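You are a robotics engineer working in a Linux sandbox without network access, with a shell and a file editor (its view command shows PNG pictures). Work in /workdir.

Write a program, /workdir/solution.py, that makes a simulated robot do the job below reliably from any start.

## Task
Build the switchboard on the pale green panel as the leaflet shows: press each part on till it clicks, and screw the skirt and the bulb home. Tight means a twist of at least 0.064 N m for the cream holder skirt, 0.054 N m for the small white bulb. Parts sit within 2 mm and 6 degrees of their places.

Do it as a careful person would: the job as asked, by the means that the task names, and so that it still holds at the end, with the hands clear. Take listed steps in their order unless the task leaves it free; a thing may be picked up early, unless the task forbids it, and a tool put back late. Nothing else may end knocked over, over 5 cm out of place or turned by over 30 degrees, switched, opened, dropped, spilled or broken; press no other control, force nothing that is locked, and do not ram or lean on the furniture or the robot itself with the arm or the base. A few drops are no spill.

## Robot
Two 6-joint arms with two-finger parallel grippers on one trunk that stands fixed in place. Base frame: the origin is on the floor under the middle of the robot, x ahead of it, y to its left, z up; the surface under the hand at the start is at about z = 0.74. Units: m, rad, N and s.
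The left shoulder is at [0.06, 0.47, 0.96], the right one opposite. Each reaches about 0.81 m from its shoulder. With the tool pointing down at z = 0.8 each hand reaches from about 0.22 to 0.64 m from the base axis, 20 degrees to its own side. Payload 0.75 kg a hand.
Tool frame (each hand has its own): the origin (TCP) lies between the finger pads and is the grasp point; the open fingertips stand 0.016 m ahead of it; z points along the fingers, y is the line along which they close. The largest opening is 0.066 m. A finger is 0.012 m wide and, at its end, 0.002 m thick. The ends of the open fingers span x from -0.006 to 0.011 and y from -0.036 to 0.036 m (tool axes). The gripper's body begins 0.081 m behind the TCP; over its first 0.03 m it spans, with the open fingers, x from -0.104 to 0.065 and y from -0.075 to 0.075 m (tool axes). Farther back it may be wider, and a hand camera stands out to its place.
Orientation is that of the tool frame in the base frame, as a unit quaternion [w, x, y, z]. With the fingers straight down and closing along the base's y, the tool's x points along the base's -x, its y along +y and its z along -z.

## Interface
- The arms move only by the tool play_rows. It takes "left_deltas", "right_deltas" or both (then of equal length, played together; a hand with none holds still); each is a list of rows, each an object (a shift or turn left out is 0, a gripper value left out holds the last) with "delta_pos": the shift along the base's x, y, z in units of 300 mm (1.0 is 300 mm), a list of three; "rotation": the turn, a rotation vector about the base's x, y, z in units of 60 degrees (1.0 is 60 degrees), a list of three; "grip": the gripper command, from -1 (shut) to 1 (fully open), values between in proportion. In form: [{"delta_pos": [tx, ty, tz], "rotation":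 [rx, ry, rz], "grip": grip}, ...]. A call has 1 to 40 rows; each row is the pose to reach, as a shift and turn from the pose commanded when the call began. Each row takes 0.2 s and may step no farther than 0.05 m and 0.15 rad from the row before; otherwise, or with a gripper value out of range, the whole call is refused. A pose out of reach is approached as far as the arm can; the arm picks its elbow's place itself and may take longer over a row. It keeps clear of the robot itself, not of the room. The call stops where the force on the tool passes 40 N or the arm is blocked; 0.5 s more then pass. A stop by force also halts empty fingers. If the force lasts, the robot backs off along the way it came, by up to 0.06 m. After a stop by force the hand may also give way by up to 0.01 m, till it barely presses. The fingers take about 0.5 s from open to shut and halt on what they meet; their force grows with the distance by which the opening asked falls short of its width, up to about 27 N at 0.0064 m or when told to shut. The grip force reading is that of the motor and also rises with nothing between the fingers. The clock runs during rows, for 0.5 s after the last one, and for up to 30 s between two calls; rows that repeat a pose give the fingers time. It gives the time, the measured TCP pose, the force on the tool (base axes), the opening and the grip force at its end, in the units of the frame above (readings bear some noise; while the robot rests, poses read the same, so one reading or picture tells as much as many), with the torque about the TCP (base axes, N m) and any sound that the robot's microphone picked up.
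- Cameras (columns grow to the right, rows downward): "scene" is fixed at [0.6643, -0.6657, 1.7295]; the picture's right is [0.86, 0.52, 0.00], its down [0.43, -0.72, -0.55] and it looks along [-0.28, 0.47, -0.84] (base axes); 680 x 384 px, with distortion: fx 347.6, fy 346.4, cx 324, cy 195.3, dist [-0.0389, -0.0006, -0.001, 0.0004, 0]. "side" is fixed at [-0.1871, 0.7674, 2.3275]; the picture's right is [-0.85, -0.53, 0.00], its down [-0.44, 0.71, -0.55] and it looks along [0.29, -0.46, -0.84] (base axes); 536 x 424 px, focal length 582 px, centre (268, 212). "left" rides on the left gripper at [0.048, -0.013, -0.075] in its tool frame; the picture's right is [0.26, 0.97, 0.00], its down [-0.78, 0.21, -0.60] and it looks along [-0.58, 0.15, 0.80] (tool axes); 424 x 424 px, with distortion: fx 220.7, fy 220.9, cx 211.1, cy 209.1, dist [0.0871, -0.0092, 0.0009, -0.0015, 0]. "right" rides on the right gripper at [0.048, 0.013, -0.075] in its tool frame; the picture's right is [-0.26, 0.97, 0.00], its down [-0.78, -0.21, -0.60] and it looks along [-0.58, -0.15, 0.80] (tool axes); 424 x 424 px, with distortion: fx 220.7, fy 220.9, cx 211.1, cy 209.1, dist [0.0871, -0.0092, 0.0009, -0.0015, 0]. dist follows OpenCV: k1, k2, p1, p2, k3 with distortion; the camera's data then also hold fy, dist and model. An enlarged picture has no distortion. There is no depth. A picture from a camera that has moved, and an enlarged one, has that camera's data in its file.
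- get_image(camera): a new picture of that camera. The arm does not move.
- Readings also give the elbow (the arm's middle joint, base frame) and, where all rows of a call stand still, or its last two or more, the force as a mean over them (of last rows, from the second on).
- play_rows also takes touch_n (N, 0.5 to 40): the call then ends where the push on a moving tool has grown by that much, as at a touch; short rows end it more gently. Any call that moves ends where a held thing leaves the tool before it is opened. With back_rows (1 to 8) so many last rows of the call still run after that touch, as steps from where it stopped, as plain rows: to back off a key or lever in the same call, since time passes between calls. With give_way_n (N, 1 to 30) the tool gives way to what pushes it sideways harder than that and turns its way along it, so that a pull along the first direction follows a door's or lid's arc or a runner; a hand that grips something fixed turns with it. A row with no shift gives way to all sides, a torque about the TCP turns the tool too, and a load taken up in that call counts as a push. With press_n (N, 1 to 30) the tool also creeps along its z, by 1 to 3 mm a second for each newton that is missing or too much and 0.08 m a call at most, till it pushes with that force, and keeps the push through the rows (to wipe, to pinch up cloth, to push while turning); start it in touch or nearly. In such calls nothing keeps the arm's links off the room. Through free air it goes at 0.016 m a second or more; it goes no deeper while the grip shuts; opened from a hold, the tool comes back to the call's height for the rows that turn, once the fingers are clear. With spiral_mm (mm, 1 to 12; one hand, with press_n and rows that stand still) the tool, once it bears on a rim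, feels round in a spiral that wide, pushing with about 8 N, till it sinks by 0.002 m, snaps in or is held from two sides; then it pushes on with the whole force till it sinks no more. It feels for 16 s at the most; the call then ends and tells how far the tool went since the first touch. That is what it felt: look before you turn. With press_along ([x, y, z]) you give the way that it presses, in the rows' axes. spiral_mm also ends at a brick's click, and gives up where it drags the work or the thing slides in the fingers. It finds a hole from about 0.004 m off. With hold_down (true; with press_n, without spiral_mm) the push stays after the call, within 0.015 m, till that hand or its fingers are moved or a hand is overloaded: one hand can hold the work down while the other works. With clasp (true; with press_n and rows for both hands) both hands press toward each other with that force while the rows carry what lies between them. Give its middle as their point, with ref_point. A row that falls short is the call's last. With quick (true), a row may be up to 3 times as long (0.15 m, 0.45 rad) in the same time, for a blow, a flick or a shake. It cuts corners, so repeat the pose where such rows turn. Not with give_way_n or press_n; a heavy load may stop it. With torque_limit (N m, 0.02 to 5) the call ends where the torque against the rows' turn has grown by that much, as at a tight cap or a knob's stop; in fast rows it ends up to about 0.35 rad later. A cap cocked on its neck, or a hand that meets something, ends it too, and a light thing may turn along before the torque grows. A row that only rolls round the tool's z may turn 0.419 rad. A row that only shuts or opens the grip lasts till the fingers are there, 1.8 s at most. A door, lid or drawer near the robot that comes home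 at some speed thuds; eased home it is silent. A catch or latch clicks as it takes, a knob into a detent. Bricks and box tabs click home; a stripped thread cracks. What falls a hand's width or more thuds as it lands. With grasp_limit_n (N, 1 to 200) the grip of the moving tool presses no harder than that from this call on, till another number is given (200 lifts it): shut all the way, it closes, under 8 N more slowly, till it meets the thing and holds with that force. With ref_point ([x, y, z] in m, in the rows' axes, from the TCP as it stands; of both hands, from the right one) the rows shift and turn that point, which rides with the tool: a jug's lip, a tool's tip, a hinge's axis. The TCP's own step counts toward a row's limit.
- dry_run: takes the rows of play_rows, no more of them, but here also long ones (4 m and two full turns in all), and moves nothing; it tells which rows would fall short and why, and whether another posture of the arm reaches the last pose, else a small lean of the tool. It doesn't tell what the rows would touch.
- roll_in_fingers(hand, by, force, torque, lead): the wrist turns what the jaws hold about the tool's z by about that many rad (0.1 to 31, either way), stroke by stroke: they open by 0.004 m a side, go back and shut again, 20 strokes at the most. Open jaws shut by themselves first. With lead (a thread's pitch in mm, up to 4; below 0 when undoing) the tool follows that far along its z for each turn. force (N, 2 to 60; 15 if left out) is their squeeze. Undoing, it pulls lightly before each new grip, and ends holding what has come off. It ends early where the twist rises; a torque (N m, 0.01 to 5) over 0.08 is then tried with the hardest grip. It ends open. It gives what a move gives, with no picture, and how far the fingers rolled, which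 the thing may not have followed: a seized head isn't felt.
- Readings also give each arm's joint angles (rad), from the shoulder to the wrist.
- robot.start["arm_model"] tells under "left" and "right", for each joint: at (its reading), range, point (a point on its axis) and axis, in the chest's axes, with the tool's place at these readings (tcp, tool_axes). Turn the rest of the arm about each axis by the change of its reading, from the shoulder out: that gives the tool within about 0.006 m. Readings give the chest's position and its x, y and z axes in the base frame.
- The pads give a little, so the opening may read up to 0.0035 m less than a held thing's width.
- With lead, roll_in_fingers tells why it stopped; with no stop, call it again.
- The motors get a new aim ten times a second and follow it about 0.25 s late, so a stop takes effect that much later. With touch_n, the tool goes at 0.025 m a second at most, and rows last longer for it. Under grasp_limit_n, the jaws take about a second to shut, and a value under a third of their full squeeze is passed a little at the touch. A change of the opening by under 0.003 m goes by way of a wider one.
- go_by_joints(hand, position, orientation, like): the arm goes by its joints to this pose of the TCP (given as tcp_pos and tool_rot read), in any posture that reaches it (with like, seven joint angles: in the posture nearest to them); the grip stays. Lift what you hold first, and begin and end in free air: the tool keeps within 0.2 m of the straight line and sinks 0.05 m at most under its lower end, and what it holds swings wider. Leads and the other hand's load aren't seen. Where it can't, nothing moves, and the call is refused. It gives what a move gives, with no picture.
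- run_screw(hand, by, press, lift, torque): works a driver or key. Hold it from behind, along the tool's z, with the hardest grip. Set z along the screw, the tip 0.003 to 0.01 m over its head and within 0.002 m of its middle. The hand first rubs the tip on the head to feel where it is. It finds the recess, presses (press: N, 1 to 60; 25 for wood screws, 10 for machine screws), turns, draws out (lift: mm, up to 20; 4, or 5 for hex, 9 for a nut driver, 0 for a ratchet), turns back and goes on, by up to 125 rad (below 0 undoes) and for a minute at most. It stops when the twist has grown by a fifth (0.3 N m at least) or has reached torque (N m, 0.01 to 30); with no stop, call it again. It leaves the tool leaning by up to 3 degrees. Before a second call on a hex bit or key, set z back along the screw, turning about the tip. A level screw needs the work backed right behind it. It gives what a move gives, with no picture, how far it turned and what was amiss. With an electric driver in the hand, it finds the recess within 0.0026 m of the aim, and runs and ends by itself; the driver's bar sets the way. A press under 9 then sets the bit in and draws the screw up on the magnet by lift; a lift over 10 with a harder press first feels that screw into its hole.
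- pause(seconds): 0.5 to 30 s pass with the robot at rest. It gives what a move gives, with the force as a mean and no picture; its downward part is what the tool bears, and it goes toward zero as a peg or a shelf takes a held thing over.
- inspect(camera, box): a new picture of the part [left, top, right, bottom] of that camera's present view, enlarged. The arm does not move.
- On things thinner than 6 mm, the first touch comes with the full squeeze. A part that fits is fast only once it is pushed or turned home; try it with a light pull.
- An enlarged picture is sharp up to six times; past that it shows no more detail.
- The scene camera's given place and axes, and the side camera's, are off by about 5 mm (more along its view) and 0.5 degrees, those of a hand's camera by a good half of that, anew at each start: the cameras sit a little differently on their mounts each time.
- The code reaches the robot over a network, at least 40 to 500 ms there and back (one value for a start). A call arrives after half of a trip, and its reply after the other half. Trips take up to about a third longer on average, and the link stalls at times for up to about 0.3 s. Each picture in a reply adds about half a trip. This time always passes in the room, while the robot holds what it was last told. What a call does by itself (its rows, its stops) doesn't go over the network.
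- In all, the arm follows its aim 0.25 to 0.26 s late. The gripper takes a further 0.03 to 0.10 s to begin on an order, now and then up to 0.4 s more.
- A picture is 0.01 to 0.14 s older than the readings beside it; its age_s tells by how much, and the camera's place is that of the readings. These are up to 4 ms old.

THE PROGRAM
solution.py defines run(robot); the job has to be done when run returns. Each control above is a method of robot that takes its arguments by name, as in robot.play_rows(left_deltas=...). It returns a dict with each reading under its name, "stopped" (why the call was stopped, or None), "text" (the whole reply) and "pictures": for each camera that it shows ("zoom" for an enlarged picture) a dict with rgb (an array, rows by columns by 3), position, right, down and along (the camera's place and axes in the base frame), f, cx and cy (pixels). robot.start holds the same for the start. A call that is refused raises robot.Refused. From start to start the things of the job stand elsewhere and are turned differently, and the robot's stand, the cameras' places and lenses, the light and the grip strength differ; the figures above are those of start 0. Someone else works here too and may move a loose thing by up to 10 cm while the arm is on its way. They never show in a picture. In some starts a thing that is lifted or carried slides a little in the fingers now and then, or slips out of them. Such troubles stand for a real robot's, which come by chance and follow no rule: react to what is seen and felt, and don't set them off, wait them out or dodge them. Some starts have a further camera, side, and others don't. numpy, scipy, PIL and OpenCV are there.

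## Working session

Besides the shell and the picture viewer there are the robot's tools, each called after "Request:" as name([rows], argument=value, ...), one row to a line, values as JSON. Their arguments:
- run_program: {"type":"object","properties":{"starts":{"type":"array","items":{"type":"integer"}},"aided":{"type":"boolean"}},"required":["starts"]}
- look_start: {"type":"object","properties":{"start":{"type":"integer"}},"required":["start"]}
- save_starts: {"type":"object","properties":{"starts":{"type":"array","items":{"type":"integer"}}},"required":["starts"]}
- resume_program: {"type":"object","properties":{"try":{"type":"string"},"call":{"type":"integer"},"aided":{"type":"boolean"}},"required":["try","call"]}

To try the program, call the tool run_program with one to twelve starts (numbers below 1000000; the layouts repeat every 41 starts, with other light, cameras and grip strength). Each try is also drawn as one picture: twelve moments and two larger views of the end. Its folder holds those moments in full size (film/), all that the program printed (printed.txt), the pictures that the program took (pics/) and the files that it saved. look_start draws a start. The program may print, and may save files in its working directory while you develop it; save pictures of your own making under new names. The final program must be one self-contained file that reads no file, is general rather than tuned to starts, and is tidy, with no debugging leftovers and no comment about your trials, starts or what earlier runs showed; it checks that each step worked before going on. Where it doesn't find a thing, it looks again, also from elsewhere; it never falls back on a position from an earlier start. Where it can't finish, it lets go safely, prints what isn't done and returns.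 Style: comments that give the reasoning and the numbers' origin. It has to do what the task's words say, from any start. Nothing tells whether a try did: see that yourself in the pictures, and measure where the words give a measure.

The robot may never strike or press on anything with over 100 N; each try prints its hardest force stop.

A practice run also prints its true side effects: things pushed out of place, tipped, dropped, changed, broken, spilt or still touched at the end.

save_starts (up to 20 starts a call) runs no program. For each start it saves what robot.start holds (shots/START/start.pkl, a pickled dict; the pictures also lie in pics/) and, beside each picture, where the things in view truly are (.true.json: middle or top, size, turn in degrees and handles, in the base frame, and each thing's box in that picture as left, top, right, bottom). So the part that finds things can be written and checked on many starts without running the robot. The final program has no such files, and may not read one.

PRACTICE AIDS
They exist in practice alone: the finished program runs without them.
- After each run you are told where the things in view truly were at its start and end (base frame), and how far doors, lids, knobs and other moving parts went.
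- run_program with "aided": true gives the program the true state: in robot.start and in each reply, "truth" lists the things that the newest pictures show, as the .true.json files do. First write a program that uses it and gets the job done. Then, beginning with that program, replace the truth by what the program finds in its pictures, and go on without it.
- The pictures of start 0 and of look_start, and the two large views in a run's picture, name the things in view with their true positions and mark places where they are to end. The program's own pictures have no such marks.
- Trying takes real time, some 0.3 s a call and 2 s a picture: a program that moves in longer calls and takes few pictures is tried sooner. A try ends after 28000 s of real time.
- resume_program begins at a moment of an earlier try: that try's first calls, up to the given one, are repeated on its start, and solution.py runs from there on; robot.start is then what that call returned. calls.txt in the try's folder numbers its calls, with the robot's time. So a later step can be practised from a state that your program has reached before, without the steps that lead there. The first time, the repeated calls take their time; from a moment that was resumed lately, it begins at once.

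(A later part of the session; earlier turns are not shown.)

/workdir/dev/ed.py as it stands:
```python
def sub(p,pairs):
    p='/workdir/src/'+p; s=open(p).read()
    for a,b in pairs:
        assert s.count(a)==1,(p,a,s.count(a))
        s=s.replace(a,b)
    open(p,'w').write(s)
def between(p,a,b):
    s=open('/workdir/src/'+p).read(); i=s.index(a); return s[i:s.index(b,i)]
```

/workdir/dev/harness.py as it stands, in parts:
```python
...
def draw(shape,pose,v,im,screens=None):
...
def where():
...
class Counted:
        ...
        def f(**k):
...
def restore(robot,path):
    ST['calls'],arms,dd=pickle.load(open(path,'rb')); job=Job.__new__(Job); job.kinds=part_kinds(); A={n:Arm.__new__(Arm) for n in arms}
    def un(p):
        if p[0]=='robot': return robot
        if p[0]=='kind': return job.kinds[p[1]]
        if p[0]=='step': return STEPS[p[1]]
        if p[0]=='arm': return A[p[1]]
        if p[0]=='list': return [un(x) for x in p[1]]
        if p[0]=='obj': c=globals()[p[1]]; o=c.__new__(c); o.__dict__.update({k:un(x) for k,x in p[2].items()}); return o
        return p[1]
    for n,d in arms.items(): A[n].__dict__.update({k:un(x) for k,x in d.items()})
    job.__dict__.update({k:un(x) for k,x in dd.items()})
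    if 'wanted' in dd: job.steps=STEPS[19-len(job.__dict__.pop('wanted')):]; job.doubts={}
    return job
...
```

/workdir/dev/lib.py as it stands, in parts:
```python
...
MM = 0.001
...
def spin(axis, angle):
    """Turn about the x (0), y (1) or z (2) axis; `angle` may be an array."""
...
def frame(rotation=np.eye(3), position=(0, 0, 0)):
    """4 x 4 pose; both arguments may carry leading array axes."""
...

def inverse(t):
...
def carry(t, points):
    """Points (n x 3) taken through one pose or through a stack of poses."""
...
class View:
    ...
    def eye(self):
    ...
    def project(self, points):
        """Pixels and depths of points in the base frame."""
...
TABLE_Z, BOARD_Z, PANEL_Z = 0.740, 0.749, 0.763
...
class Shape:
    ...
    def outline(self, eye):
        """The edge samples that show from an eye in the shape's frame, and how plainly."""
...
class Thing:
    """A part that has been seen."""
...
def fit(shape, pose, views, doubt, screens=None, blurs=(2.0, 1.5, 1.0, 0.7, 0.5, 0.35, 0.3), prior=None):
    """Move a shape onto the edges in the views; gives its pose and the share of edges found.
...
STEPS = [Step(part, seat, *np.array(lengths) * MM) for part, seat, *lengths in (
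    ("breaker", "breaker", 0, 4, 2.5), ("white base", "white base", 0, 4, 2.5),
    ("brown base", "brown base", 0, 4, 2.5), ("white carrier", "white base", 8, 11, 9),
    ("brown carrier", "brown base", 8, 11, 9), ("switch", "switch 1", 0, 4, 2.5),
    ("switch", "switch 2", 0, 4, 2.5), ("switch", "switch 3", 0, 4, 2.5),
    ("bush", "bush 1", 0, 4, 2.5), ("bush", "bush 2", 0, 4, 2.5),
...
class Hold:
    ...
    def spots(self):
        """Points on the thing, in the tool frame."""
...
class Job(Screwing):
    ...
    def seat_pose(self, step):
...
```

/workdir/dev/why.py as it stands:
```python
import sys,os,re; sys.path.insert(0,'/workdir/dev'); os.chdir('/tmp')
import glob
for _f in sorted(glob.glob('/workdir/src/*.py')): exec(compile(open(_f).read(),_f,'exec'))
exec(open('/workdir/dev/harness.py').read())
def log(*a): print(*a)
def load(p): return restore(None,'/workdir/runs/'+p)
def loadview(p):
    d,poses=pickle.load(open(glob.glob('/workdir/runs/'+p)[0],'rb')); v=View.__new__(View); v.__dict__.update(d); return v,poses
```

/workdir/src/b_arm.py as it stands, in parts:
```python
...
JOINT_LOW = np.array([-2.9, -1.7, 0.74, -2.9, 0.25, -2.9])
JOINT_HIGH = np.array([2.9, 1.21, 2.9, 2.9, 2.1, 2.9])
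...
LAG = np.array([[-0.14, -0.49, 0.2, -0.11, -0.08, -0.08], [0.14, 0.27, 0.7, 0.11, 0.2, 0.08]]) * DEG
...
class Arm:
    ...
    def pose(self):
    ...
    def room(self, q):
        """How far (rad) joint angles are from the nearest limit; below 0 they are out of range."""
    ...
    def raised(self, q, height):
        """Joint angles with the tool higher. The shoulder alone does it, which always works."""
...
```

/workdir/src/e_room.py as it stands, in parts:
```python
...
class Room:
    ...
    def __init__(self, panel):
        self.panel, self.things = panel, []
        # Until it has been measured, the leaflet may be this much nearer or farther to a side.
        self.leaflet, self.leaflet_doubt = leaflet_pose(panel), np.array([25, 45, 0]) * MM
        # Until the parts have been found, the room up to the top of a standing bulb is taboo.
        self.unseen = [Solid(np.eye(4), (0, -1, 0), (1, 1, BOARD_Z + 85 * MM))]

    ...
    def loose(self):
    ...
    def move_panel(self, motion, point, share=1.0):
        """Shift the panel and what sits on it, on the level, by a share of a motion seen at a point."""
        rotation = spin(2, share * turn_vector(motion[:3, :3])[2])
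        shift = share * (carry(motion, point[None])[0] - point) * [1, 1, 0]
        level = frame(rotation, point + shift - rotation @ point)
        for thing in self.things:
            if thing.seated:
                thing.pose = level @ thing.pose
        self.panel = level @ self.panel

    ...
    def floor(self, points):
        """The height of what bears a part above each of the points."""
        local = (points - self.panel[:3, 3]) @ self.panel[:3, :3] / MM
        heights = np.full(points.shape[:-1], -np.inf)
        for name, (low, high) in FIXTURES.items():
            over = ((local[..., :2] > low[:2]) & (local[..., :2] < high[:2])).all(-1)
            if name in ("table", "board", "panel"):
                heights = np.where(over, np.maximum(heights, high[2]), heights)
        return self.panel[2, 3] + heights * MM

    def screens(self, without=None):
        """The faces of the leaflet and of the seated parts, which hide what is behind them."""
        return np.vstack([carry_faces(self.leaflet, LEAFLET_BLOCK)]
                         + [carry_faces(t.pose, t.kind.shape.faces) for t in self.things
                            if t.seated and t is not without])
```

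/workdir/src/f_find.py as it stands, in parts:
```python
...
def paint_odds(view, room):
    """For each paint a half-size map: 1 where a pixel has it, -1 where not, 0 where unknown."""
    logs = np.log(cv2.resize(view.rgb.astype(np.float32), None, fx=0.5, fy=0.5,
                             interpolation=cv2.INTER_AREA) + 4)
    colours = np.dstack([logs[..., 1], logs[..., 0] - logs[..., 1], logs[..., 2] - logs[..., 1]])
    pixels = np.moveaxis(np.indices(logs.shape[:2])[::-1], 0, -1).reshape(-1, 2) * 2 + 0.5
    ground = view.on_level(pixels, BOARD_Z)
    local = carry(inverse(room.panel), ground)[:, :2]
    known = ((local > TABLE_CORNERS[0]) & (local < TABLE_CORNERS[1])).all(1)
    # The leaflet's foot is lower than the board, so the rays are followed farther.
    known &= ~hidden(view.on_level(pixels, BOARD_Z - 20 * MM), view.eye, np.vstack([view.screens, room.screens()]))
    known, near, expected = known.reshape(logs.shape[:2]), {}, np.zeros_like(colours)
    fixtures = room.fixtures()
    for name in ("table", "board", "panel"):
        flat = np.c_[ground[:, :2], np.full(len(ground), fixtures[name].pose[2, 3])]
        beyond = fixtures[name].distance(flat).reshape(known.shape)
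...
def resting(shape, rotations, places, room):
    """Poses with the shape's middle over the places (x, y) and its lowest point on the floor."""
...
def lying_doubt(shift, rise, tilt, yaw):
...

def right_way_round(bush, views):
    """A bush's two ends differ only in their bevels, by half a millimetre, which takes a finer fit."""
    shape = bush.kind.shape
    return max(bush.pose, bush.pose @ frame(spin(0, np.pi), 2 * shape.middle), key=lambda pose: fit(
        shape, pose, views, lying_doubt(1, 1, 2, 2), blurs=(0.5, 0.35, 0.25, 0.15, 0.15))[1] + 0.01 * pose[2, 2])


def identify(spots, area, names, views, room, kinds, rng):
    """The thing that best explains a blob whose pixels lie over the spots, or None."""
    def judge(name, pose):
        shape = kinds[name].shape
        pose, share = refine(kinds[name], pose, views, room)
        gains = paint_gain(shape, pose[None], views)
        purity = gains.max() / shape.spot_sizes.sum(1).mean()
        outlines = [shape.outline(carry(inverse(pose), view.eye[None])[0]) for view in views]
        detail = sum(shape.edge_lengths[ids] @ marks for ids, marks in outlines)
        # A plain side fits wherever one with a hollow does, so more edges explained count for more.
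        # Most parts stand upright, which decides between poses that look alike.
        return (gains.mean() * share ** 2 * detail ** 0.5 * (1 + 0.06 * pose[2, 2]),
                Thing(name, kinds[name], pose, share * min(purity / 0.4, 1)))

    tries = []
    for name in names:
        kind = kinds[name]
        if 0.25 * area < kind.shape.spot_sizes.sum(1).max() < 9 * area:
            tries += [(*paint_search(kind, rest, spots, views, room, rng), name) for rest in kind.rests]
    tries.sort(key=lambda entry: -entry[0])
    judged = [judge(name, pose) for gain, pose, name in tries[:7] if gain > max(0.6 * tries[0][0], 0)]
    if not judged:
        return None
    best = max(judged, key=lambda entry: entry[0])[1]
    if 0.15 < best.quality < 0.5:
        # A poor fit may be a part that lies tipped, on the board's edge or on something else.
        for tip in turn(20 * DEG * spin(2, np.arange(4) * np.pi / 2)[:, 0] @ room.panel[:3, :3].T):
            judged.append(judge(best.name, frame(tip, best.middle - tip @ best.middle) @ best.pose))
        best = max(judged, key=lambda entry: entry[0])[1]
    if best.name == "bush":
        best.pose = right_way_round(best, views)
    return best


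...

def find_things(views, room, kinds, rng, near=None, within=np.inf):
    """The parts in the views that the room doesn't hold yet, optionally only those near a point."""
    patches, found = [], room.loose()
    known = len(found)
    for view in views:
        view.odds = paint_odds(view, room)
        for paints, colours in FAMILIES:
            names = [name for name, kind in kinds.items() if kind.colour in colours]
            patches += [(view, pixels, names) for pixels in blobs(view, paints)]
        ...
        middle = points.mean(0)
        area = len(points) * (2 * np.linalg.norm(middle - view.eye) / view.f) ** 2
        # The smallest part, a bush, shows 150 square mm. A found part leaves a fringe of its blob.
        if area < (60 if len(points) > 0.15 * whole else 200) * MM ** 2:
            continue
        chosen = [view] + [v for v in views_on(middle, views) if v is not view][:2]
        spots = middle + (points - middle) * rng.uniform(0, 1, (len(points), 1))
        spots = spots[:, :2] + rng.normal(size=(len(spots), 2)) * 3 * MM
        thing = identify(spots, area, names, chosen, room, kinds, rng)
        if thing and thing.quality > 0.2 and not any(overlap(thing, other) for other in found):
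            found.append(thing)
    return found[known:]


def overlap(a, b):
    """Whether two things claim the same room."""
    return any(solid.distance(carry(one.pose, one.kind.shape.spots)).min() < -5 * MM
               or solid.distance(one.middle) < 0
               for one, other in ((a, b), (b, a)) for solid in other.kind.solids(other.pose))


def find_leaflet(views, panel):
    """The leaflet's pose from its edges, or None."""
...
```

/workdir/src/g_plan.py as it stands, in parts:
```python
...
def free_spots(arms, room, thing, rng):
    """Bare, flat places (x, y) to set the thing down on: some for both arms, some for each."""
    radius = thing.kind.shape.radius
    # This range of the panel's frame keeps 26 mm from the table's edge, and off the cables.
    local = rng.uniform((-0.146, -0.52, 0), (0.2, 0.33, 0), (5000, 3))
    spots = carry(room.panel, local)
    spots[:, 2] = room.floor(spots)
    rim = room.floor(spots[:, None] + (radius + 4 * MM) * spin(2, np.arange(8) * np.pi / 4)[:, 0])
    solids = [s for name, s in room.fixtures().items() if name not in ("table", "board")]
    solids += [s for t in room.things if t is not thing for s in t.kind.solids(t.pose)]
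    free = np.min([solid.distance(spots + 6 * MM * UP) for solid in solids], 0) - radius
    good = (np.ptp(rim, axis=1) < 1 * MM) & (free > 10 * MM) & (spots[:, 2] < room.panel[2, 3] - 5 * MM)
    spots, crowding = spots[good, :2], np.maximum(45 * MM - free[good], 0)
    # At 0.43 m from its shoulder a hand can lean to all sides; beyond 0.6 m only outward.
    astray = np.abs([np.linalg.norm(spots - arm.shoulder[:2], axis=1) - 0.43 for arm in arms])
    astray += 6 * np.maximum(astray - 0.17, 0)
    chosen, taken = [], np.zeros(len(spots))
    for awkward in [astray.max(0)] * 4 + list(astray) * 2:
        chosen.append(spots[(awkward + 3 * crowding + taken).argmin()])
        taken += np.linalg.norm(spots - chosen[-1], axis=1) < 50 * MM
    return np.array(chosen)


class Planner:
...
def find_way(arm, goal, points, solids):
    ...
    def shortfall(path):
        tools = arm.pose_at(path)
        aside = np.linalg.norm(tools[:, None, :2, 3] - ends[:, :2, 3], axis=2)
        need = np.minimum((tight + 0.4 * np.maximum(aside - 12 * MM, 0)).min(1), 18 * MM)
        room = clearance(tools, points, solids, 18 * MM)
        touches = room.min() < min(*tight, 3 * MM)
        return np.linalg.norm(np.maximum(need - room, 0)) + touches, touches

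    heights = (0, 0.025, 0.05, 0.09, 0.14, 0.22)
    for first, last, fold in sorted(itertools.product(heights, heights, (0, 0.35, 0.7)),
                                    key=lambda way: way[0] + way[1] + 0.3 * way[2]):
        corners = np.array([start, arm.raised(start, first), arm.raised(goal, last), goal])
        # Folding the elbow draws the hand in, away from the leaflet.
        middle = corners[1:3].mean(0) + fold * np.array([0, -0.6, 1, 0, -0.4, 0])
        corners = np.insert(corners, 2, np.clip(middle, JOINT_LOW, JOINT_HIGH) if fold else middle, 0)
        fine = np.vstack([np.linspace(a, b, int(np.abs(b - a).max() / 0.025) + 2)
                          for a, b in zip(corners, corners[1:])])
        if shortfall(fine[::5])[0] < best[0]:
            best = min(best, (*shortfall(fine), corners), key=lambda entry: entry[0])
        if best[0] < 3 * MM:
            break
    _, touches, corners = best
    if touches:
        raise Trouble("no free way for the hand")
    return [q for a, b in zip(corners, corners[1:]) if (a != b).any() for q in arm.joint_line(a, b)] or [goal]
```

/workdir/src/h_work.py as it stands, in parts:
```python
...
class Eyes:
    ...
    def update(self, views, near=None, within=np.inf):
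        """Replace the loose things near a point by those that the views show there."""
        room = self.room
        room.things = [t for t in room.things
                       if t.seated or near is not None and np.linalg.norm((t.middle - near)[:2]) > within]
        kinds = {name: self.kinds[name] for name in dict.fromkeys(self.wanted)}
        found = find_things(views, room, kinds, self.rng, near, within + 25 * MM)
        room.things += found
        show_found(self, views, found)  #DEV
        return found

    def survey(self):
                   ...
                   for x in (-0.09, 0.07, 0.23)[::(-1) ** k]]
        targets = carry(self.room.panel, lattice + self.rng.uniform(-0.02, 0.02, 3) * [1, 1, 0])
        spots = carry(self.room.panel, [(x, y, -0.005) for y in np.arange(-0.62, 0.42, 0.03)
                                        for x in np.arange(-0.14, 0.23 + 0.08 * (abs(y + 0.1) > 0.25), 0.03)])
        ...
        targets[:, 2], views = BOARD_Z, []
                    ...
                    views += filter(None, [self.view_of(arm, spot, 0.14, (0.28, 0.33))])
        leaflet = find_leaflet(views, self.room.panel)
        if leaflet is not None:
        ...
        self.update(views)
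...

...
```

```bash
cd /workdir && cat > /tmp/e.py <<'E'
exec(open('/workdir/dev/ed.py').read())
old=between('g_plan.py',"    heights = (0, 0.025, 0.05","    _, touches, corners = best")
sub('g_plan.py',[(old,'''    # Going 25 mm higher is worth it for a millimetre more room.
    heights = (0, 0.025, 0.05, 0.09, 0.14, 0.22)
    for price, first, last, fold in sorted((0.04 * (first + last + 0.3 * fold), first, last, fold)
                                           for first in heights for last in heights for fold in (0, 0.35, 0.7)):
        if price >= best[0]:
            break
        corners = np.array([start, arm.raised(start, first), arm.raised(goal, last), goal])
        # Folding the elbow draws the hand in, away from the leaflet.
        middle = corners[1:3].mean(0) + fold * np.array([0, -0.6, 1, 0, -0.4, 0])
        corners = np.insert(corners, 2, np.clip(middle, JOINT_LOW, JOINT_HIGH) if fold else middle, 0)
        fine = np.vstack([np.linspace(a, b, int(np.abs(b - a).max() / 0.025) + 2)
                          for a, b in zip(corners, corners[1:])])
        if price + shortfall(fine[::5])[0] < best[0]:
            short, touches = shortfall(fine)
            best = min(best, (price + short, touches, corners), key=lambda entry: entry[0])
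'''),
("spots = carry(room.panel, local)","spots = carry(room.table, local)"),
("# This range of the panel's frame keeps 26 mm","# This range keeps 26 mm"),
])
sub('f_find.py',[("local = carry(inverse(room.panel), ground)[:, :2]","local = carry(inverse(room.table), ground)[:, :2]"),
("def identify(spots, area, names, views, room, kinds, rng):\n    \"\"\"The thing that best explains a blob whose pixels lie over the spots, or None.\"\"\"",
 "def identify(spots, area, names, views, room, kinds, rng, hints):\n    \"\"\"The thing that best explains a blob whose pixels lie over the spots, or None.\n\n    The hints are things as they were last known.\n    \"\"\""),
("""    judged = [judge(name, pose) for gain, pose, name in tries[:7] if gain > max(0.6 * tries[0][0], 0)]
    if not judged:
        return None
    best = max(judged, key=lambda entry: entry[0])[1]
""","""    judged = [judge(name, pose) for gain, pose, name in tries[:7] if gain > max(0.6 * tries[0][0], 0)]
    judged += [judge(hint.name, hint.pose) for hint in hints
               if hint.name in names and np.linalg.norm(spots - hint.middle[:2], axis=1).min() < 8 * MM]
    if not judged:
        return None
    best = max(judged, key=lambda entry: entry[0])[1]
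    # Paint hardly tells which way the top of a part points that lies on its side.
    judged += [judge(thing.name, turned_about(thing, spin(2, np.pi))) for _, thing in judged
               if thing.name == best.name and abs(thing.pose[2, 2]) < 0.7]
    best = max(judged, key=lambda entry: entry[0])[1]
"""),
("judged.append(judge(best.name, frame(tip, best.middle - tip @ best.middle) @ best.pose))","judged.append(judge(best.name, turned_about(best, tip)))"),
("def right_way_round(bush, views):","def turned_about(thing, rotation):\n    \"\"\"The thing's pose after a turn about its own middle.\"\"\"\n    return frame(rotation, thing.middle - rotation @ thing.middle) @ thing.pose\n\n\ndef right_way_round(bush, views):"),
("def find_things(views, room, kinds, rng, near=None, within=np.inf):","def find_things(views, room, kinds, rng, near=None, within=np.inf, hints=()):"),
("thing = identify(spots, area, names, chosen, room, kinds, rng)","thing = identify(spots, area, names, chosen, room, kinds, rng, hints)"),
])
sub('h_work.py',[("""        room = self.room
        room.things = [t for t in room.things
""","""        room, before = self.room, self.room.loose()
        room.things = [t for t in room.things
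"""),("near, within + 25 * MM)","near, within + 25 * MM, before)"),
("targets = carry(self.room.panel, lattice","targets = carry(self.room.table, lattice"),
("spots = carry(self.room.panel, [(x, y, -0.005)","spots = carry(self.room.table, [(x, y, -0.005)"),
("find_leaflet(views, self.room.panel)","find_leaflet(views, self.room.table)")])
sub('e_room.py',[("""        self.panel, self.things = panel, []
""","""        # The board may slide. What lies on the table is counted from where the panel stood at first.
        self.panel, self.table, self.things = panel, panel, []
"""),
("""        \"\"\"Shift the panel and what sits on it, on the level, by a share of a motion seen at a point.\"\"\"""",
"""        \"\"\"Shift the board and what is on it, on the level, by a share of a motion seen at a point.\"\"\""""),
("""            if thing.seated:
                thing.pose = level @ thing.pose
""","""            if self.floor(thing.middle) > BOARD_Z - 4 * MM:
                thing.pose = level @ thing.pose
""")])
s=open('/workdir/dev/harness.py').read()
s=s.replace("    if 'wanted' in dd:","""    if not hasattr(job.room,'table'):
        job.room.table=job.room.panel
        for a in A.values(): a.lag[:,1]=LAG[:,1]
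    if 'wanted' in dd:""")
open('/workdir/dev/harness.py','w').write(s)
E
python3 /tmp/e.py; cat > /tmp/c8.py <<'E'
exec(open('/workdir/dev/why.py').read())
job=load('027_start8/state_03.pkl')
V=[loadview('027_start8/v_%s_see.pkl'%n)[0] for n in('049','050')]
job.room.things=[t for t in job.room.things if t.name!='white carrier']
kinds={n:job.kinds[n] for n in dict.fromkeys(job.wanted)}
for seed in range(4):
    t0=time.time(); f=find_things(V,job.room,kinds,np.random.default_rng(seed),np.array([.415,.359,.76]),.05)
    print([(t.name,t.quality.round(2),t.pose[:3,2],t.middle*1e3) for t in f],time.time()-t0)
E
python3 /tmp/c8.py
```

```text
[('white carrier', np.float64(0.85), array([ 0.5 ,  0.87, -0.  ]), array([413.18, 359.07, 760.7 ]))] 0.90273118019104
[('white carrier', np.float64(0.85), array([ 0.5 ,  0.87, -0.  ]), array([413.18, 359.07, 760.7 ]))] 0.8227488994598389
[('white carrier', np.float64(0.85), array([ 0.5 ,  0.87, -0.  ]), array([413.18, 359.07, 760.7 ]))] 0.8278586864471436
[('white carrier', np.float64(0.85), array([ 0.5 ,  0.87, -0.  ]), array([413.18, 359.07, 760.7 ]))] 0.7825093269348145
```

```bash
cd /workdir && cat > /tmp/e.py <<'E'
exec(open('/workdir/dev/ed.py').read())
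sub('e_room.py',[("""                heights = np.where(over, np.maximum(heights, high[2]), heights)
        return self.panel[2, 3] + heights * MM
""","""                heights = np.where(over, np.maximum(heights, high[2]), heights)
        # A part that has missed its seat may lie on those that are in theirs.
        for thing in self.things * bool(heights.max() == 0):
            place = (thing.pose - self.panel)[:3, 3] @ self.panel[:3, :3] / MM
            for x, y, _, top in thing.kind.blocks / MM if thing.seated else ():
                over = (np.abs(local - place)[..., :2] < (x, y)).all(-1)
                heights = np.where(over, np.maximum(heights, place[2] + top), heights)
        return self.panel[2, 3] + heights * MM
""")])
E
python3 /tmp/e.py; cat > /tmp/c8.py <<'E'
exec(open('/workdir/dev/why.py').read())
job=load('027_start8/state_03.pkl')
job.room.things=[t for t in job.room.things if t.name!='white carrier']
kinds={n:job.kinds[n] for n in dict.fromkeys(job.wanted)}
ims=[]
_id=identify
def identify(spots,area,*a):
    t=_id(spots,area,*a); print('   blob',spots.mean(0)*1e3,'%.0f'%(area*1e6),t and (t.name,round(t.quality,2),t.pose[:3,2],t.middle*1e3)); return t
for pair in (('062','063'),('069','070'),('074','075')):
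  V=[loadview('027_start8/v_%s_see.pkl'%n)[0] for n in pair]
  for seed in range(1):
    t0=time.time(); f=find_things(V,job.room,kinds,np.random.default_rng(seed),np.array([.538,.03,.76]),.06)
    print([(t.name,t.quality.round(2),t.pose[:3,2],t.middle*1e3) for t in f],time.time()-t0)
  for v in V:
    im=v.rgb.copy()
    for t in f: draw(t.kind.shape,t.pose,v,im)
    p=v.project(np.array([.538,.03,.794]))[0].astype(int); o=cv2.resize(((v.odds[1]+1)*127).astype(np.uint8),im.shape[1::-1])
    c=lambda a: cv2.getRectSubPix(a,(240,240),tuple(map(float,p)))
    ims.append(np.vstack([c(im),c(np.dstack([o]*3))]))
cv2.imwrite('/workdir/view/a.png',np.hstack(ims)[...,::-1])
E
python3 /tmp/c8.py
```

```text
   blob [529.47  -4.91] 282 ('cover', np.float64(0.04), array([-0., -0., -1.]), array([532.25,  -3.11, 769.4 ]))
   blob [568.43  28.45] 208 ('white carrier', np.float64(-0.0), array([ 0., -0.,  1.]), array([550.89,  36.28, 795.14]))
   blob [532.09  44.08] 158 ('white carrier', np.float64(0.07), array([-0.19, -0.98, -0.  ]), array([539.14,  30.53, 792.3 ]))
   blob [528.22  -3.89] 197 ('lamp body', np.float64(0.01), array([0., 0., 1.]), array([528.52,  -4.91, 794.23]))
   blob [568.83  28.68] 154 ('lamp body', np.float64(0.02), array([0.99, 0.11, 0.  ]), array([555.48,  27.09, 771.75]))
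   blob [529.87  43.82] 133 ('lamp body', np.float64(0.0), array([-0.73,  0.69,  0.  ]), array([529.92,  38.27, 790.98]))
   blob [529.65  -4.72] 282 ('cover', np.float64(0.04), array([ 0.  , -1.  ,  0.06]), array([536.59,  -6.56, 780.53]))
   blob [569.05  27.86] 208 None
   blob [530.96  43.1 ] 158 ('white carrier', np.float64(0.19), array([ 0.,  0., -1.]), array([539.62,  31.09, 796.12]))
   blob [529.61  -3.91] 197 ('lamp body', np.float64(-0.0), array([-0.36,  0.93,  0.  ]), array([523.27,  -1.81, 790.95]))
   blob [568.27  28.99] 154 ('lamp body', np.float64(0.02), array([ 0.98,  0.2 , -0.  ]), array([551.16,  32.55, 790.75]))
   blob [530.89  44.08] 133 ('lamp body', np.float64(0.04), array([ 0.27,  0.96, -0.  ]), array([522.59,  35.04, 790.75]))
[] 3.51924467086792
   blob [545.15  44.53] 521 ('cover', np.float64(0.19), array([ 0.19, -0.98,  0.01]), array([533.29,  41.35, 784.19]))
   blob [546.33  44.92] 446 ('lamp body', np.float64(0.02), array([-0.08,  1.  , -0.  ]), array([542.05,  36.4 , 771.67]))
   blob [545.18  44.99] 521 ('cover', np.float64(0.12), array([ 0.19, -0.98,  0.01]), array([538.46,  42.59, 784.66]))
   blob [545.96  44.96] 446 ('lamp body', np.float64(0.02), array([-0.17,  0.99, -0.  ]), array([549.54,  35.39, 790.42]))
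[] 1.73909330368042
   blob [570.64  51.06] 1284 ('bulb', np.float64(0.05), array([-0.1 , -0.98,  0.19]), array([542.89,  54.18, 783.17]))
   blob [571.14  51.11] 1254 ('lamp body', np.float64(0.03), array([ 0.15, -0.99, -0.  ]), array([553.99,  61.29, 771.53]))
   blob [546.59  43.47] 198 ('white carrier', np.float64(0.3), array([ 0.39, -0.45, -0.8 ]), array([543.89,  37.53, 785.18]))
[('white carrier', np.float64(0.3), array([ 0.39, -0.45, -0.8 ]), array([543.89,  37.53, 785.18]))] 1.7238717079162598
```

View /workdir/view/a.png

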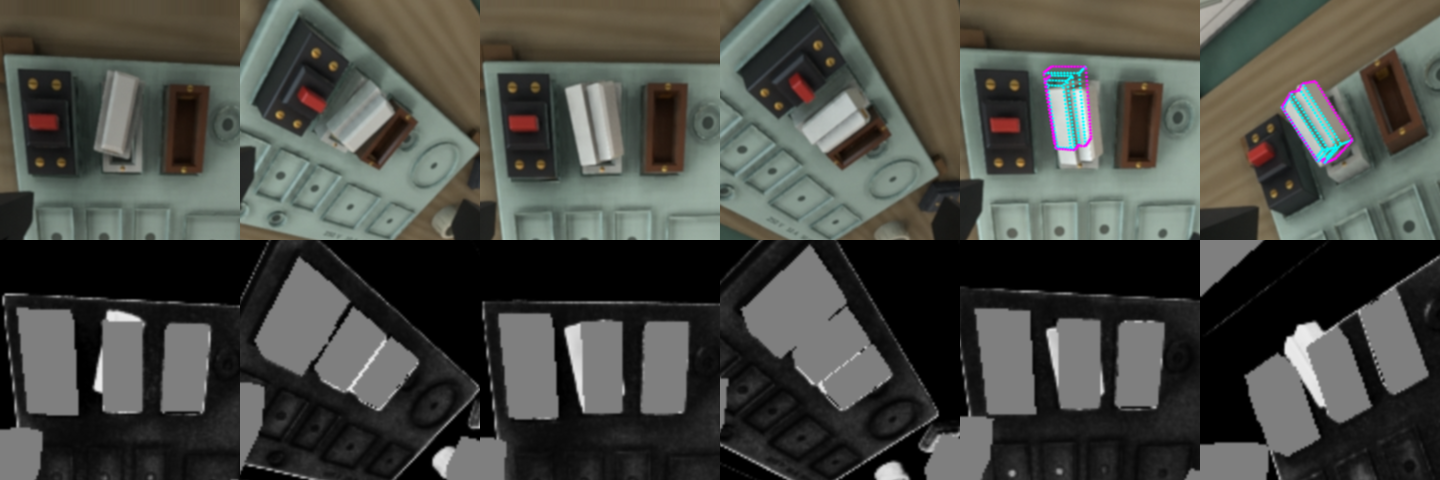

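```bash
cd /workdir && cat > /tmp/e.py <<'E'
exec(open('/workdir/dev/ed.py').read())
sub('f_find.py',[("def overlap(a, b):",'''def find_by_edges(name, kind, point, views, room, rng, count=400):
    """A part within about 3 cm of a point on the panel, or None.

    On top of seated parts it doesn't stand out by its paint, so many poses are simply tried.
    """
    def merit(entry):
        pose, share = entry
        sunk = room.floor(carry(pose, kind.shape.middle[None]))[0] - carry(pose, kind.shape.corners)[:, 2].min()
        return share ** 2 * detail(kind.shape, pose, views) ** 0.5 * (-5 * MM < sunk < 12 * MM)

    rests = np.array(kind.rests)[rng.integers(len(kind.rests), size=count)]
    poses = resting(kind.shape, spin(2, rng.uniform(0, 2 * np.pi, count)) @ rests,
                    point[:2] + rng.normal(size=(count, 2)) * 11 * MM, room)
    fits = [(pose, 0) for pose in poses]
    for blurs, keep in (((4, 3, 2, 1.4), 40), ((3, 2, 1.4, 1, 0.7, 0.5), 1)):
        fits = [fit(kind.shape, pose, views, lying_doubt(6, 5, 15, 20), blurs=blurs) for pose, _ in fits]
        fits = sorted(fits, key=merit)[-keep:]
    log('  by edges', fits[0][1], fits[0][0][:3, 2:].T)  #DEV
    return Thing(name, kind, *fits[0]) if fits[0][1] > 0.5 else None


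def overlap(a, b):'''),
("""        outlines = [shape.outline(carry(inverse(pose), view.eye[None])[0]) for view in views]
        detail = sum(shape.edge_lengths[ids] @ marks for ids, marks in outlines)
        # A plain side fits wherever one with a hollow does, so more edges explained count for more.
""",""),
("share ** 2 * detail ** 0.5 * (1","share ** 2 * detail(shape, pose, views) ** 0.5 * (1"),
("def turned_about(thing",'''def detail(shape, pose, views):
    """How much edge a pose claims: a plain side fits wherever one with a hollow does, but explains less."""
    outlines = [shape.outline(carry(inverse(pose), view.eye[None])[0]) for view in views]
    return sum(shape.edge_lengths[ids] @ marks for ids, marks in outlines)


def turned_about(thing'''),
])
E
python3 /tmp/e.py; cat > /tmp/c8.py <<'E'
exec(open('/workdir/dev/why.py').read())
job=load('027_start8/state_03.pkl')
job.room.things=[t for t in job.room.things if t.name!='white carrier']
ims=[]
for pair in (('062','063'),('069','070'),('074','075')):
  V=[loadview('027_start8/v_%s_see.pkl'%n)[0] for n in pair]
  for k in (4,3,3):
    t0=time.time(); f=find_by_edges(STEPS[k].part,job.kinds[STEPS[k].part],job.seat_pose(STEPS[k])[:3,3],V,job.room,job.rng)
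    print(k,f and f.middle*1e3,time.time()-t0)
  for v in V:
    im=v.rgb.copy()
    if f: draw(f.kind.shape,f.pose,v,im)
    p=v.project(np.array([.538,.03,.794]))[0].astype(int)
    ims.append(cv2.resize(cv2.getRectSubPix(im,(120,120),tuple(map(float,p))),None,fx=2,fy=2))
cv2.imwrite('/workdir/view/a.png',np.hstack(ims)[...,::-1])
E
python3 /tmp/c8.py
```

```text
  by edges 0.3987541988643785 [[ 0.   -0.87  0.48]
 [ 0.53  0.    0.79]]
4 None 4.1111907958984375
  by edges 0.5573676938532696 [[ 0.    0.01 -1.  ]
 [ 0.54  0.03  0.81]]
3 [539.63  31.35 797.21] 4.006754398345947
  by edges 0.5590057427957189 [[ 0.01  0.02 -1.  ]
 [ 0.54  0.03  0.81]]
3 [539.59  31.33 797.19] 4.085050582885742
  by edges 0.3907823511796244 [[-0.02  0.99  0.16]
 [ 0.53 -0.02  0.79]]
4 None 4.0409996509552
  by edges 0.4926094464937565 [[-0.23  0.9   0.36]
 [ 0.54  0.02  0.79]]
3 None 4.062793970108032
  by edges 0.6072132059130788 [[-0.01  0.74 -0.67]
 [ 0.54  0.02  0.8 ]]
3 [535.64  31.86 795.53] 4.251529216766357
  by edges 0.3716650379649112 [[-0.02  0.76  0.65]
 [ 0.54 -0.03  0.78]]
4 None 4.20607328414917
  by edges 0.4336964199654693 [[-0.25  0.88  0.42]
 [ 0.54  0.02  0.79]]
3 None 4.121270179748535
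  by edges 0.5330207657947562 [[-0.01  0.77 -0.63]
 [ 0.54  0.02  0.8 ]]
3 [536.03  31.36 794.79] 4.093446969985962
```

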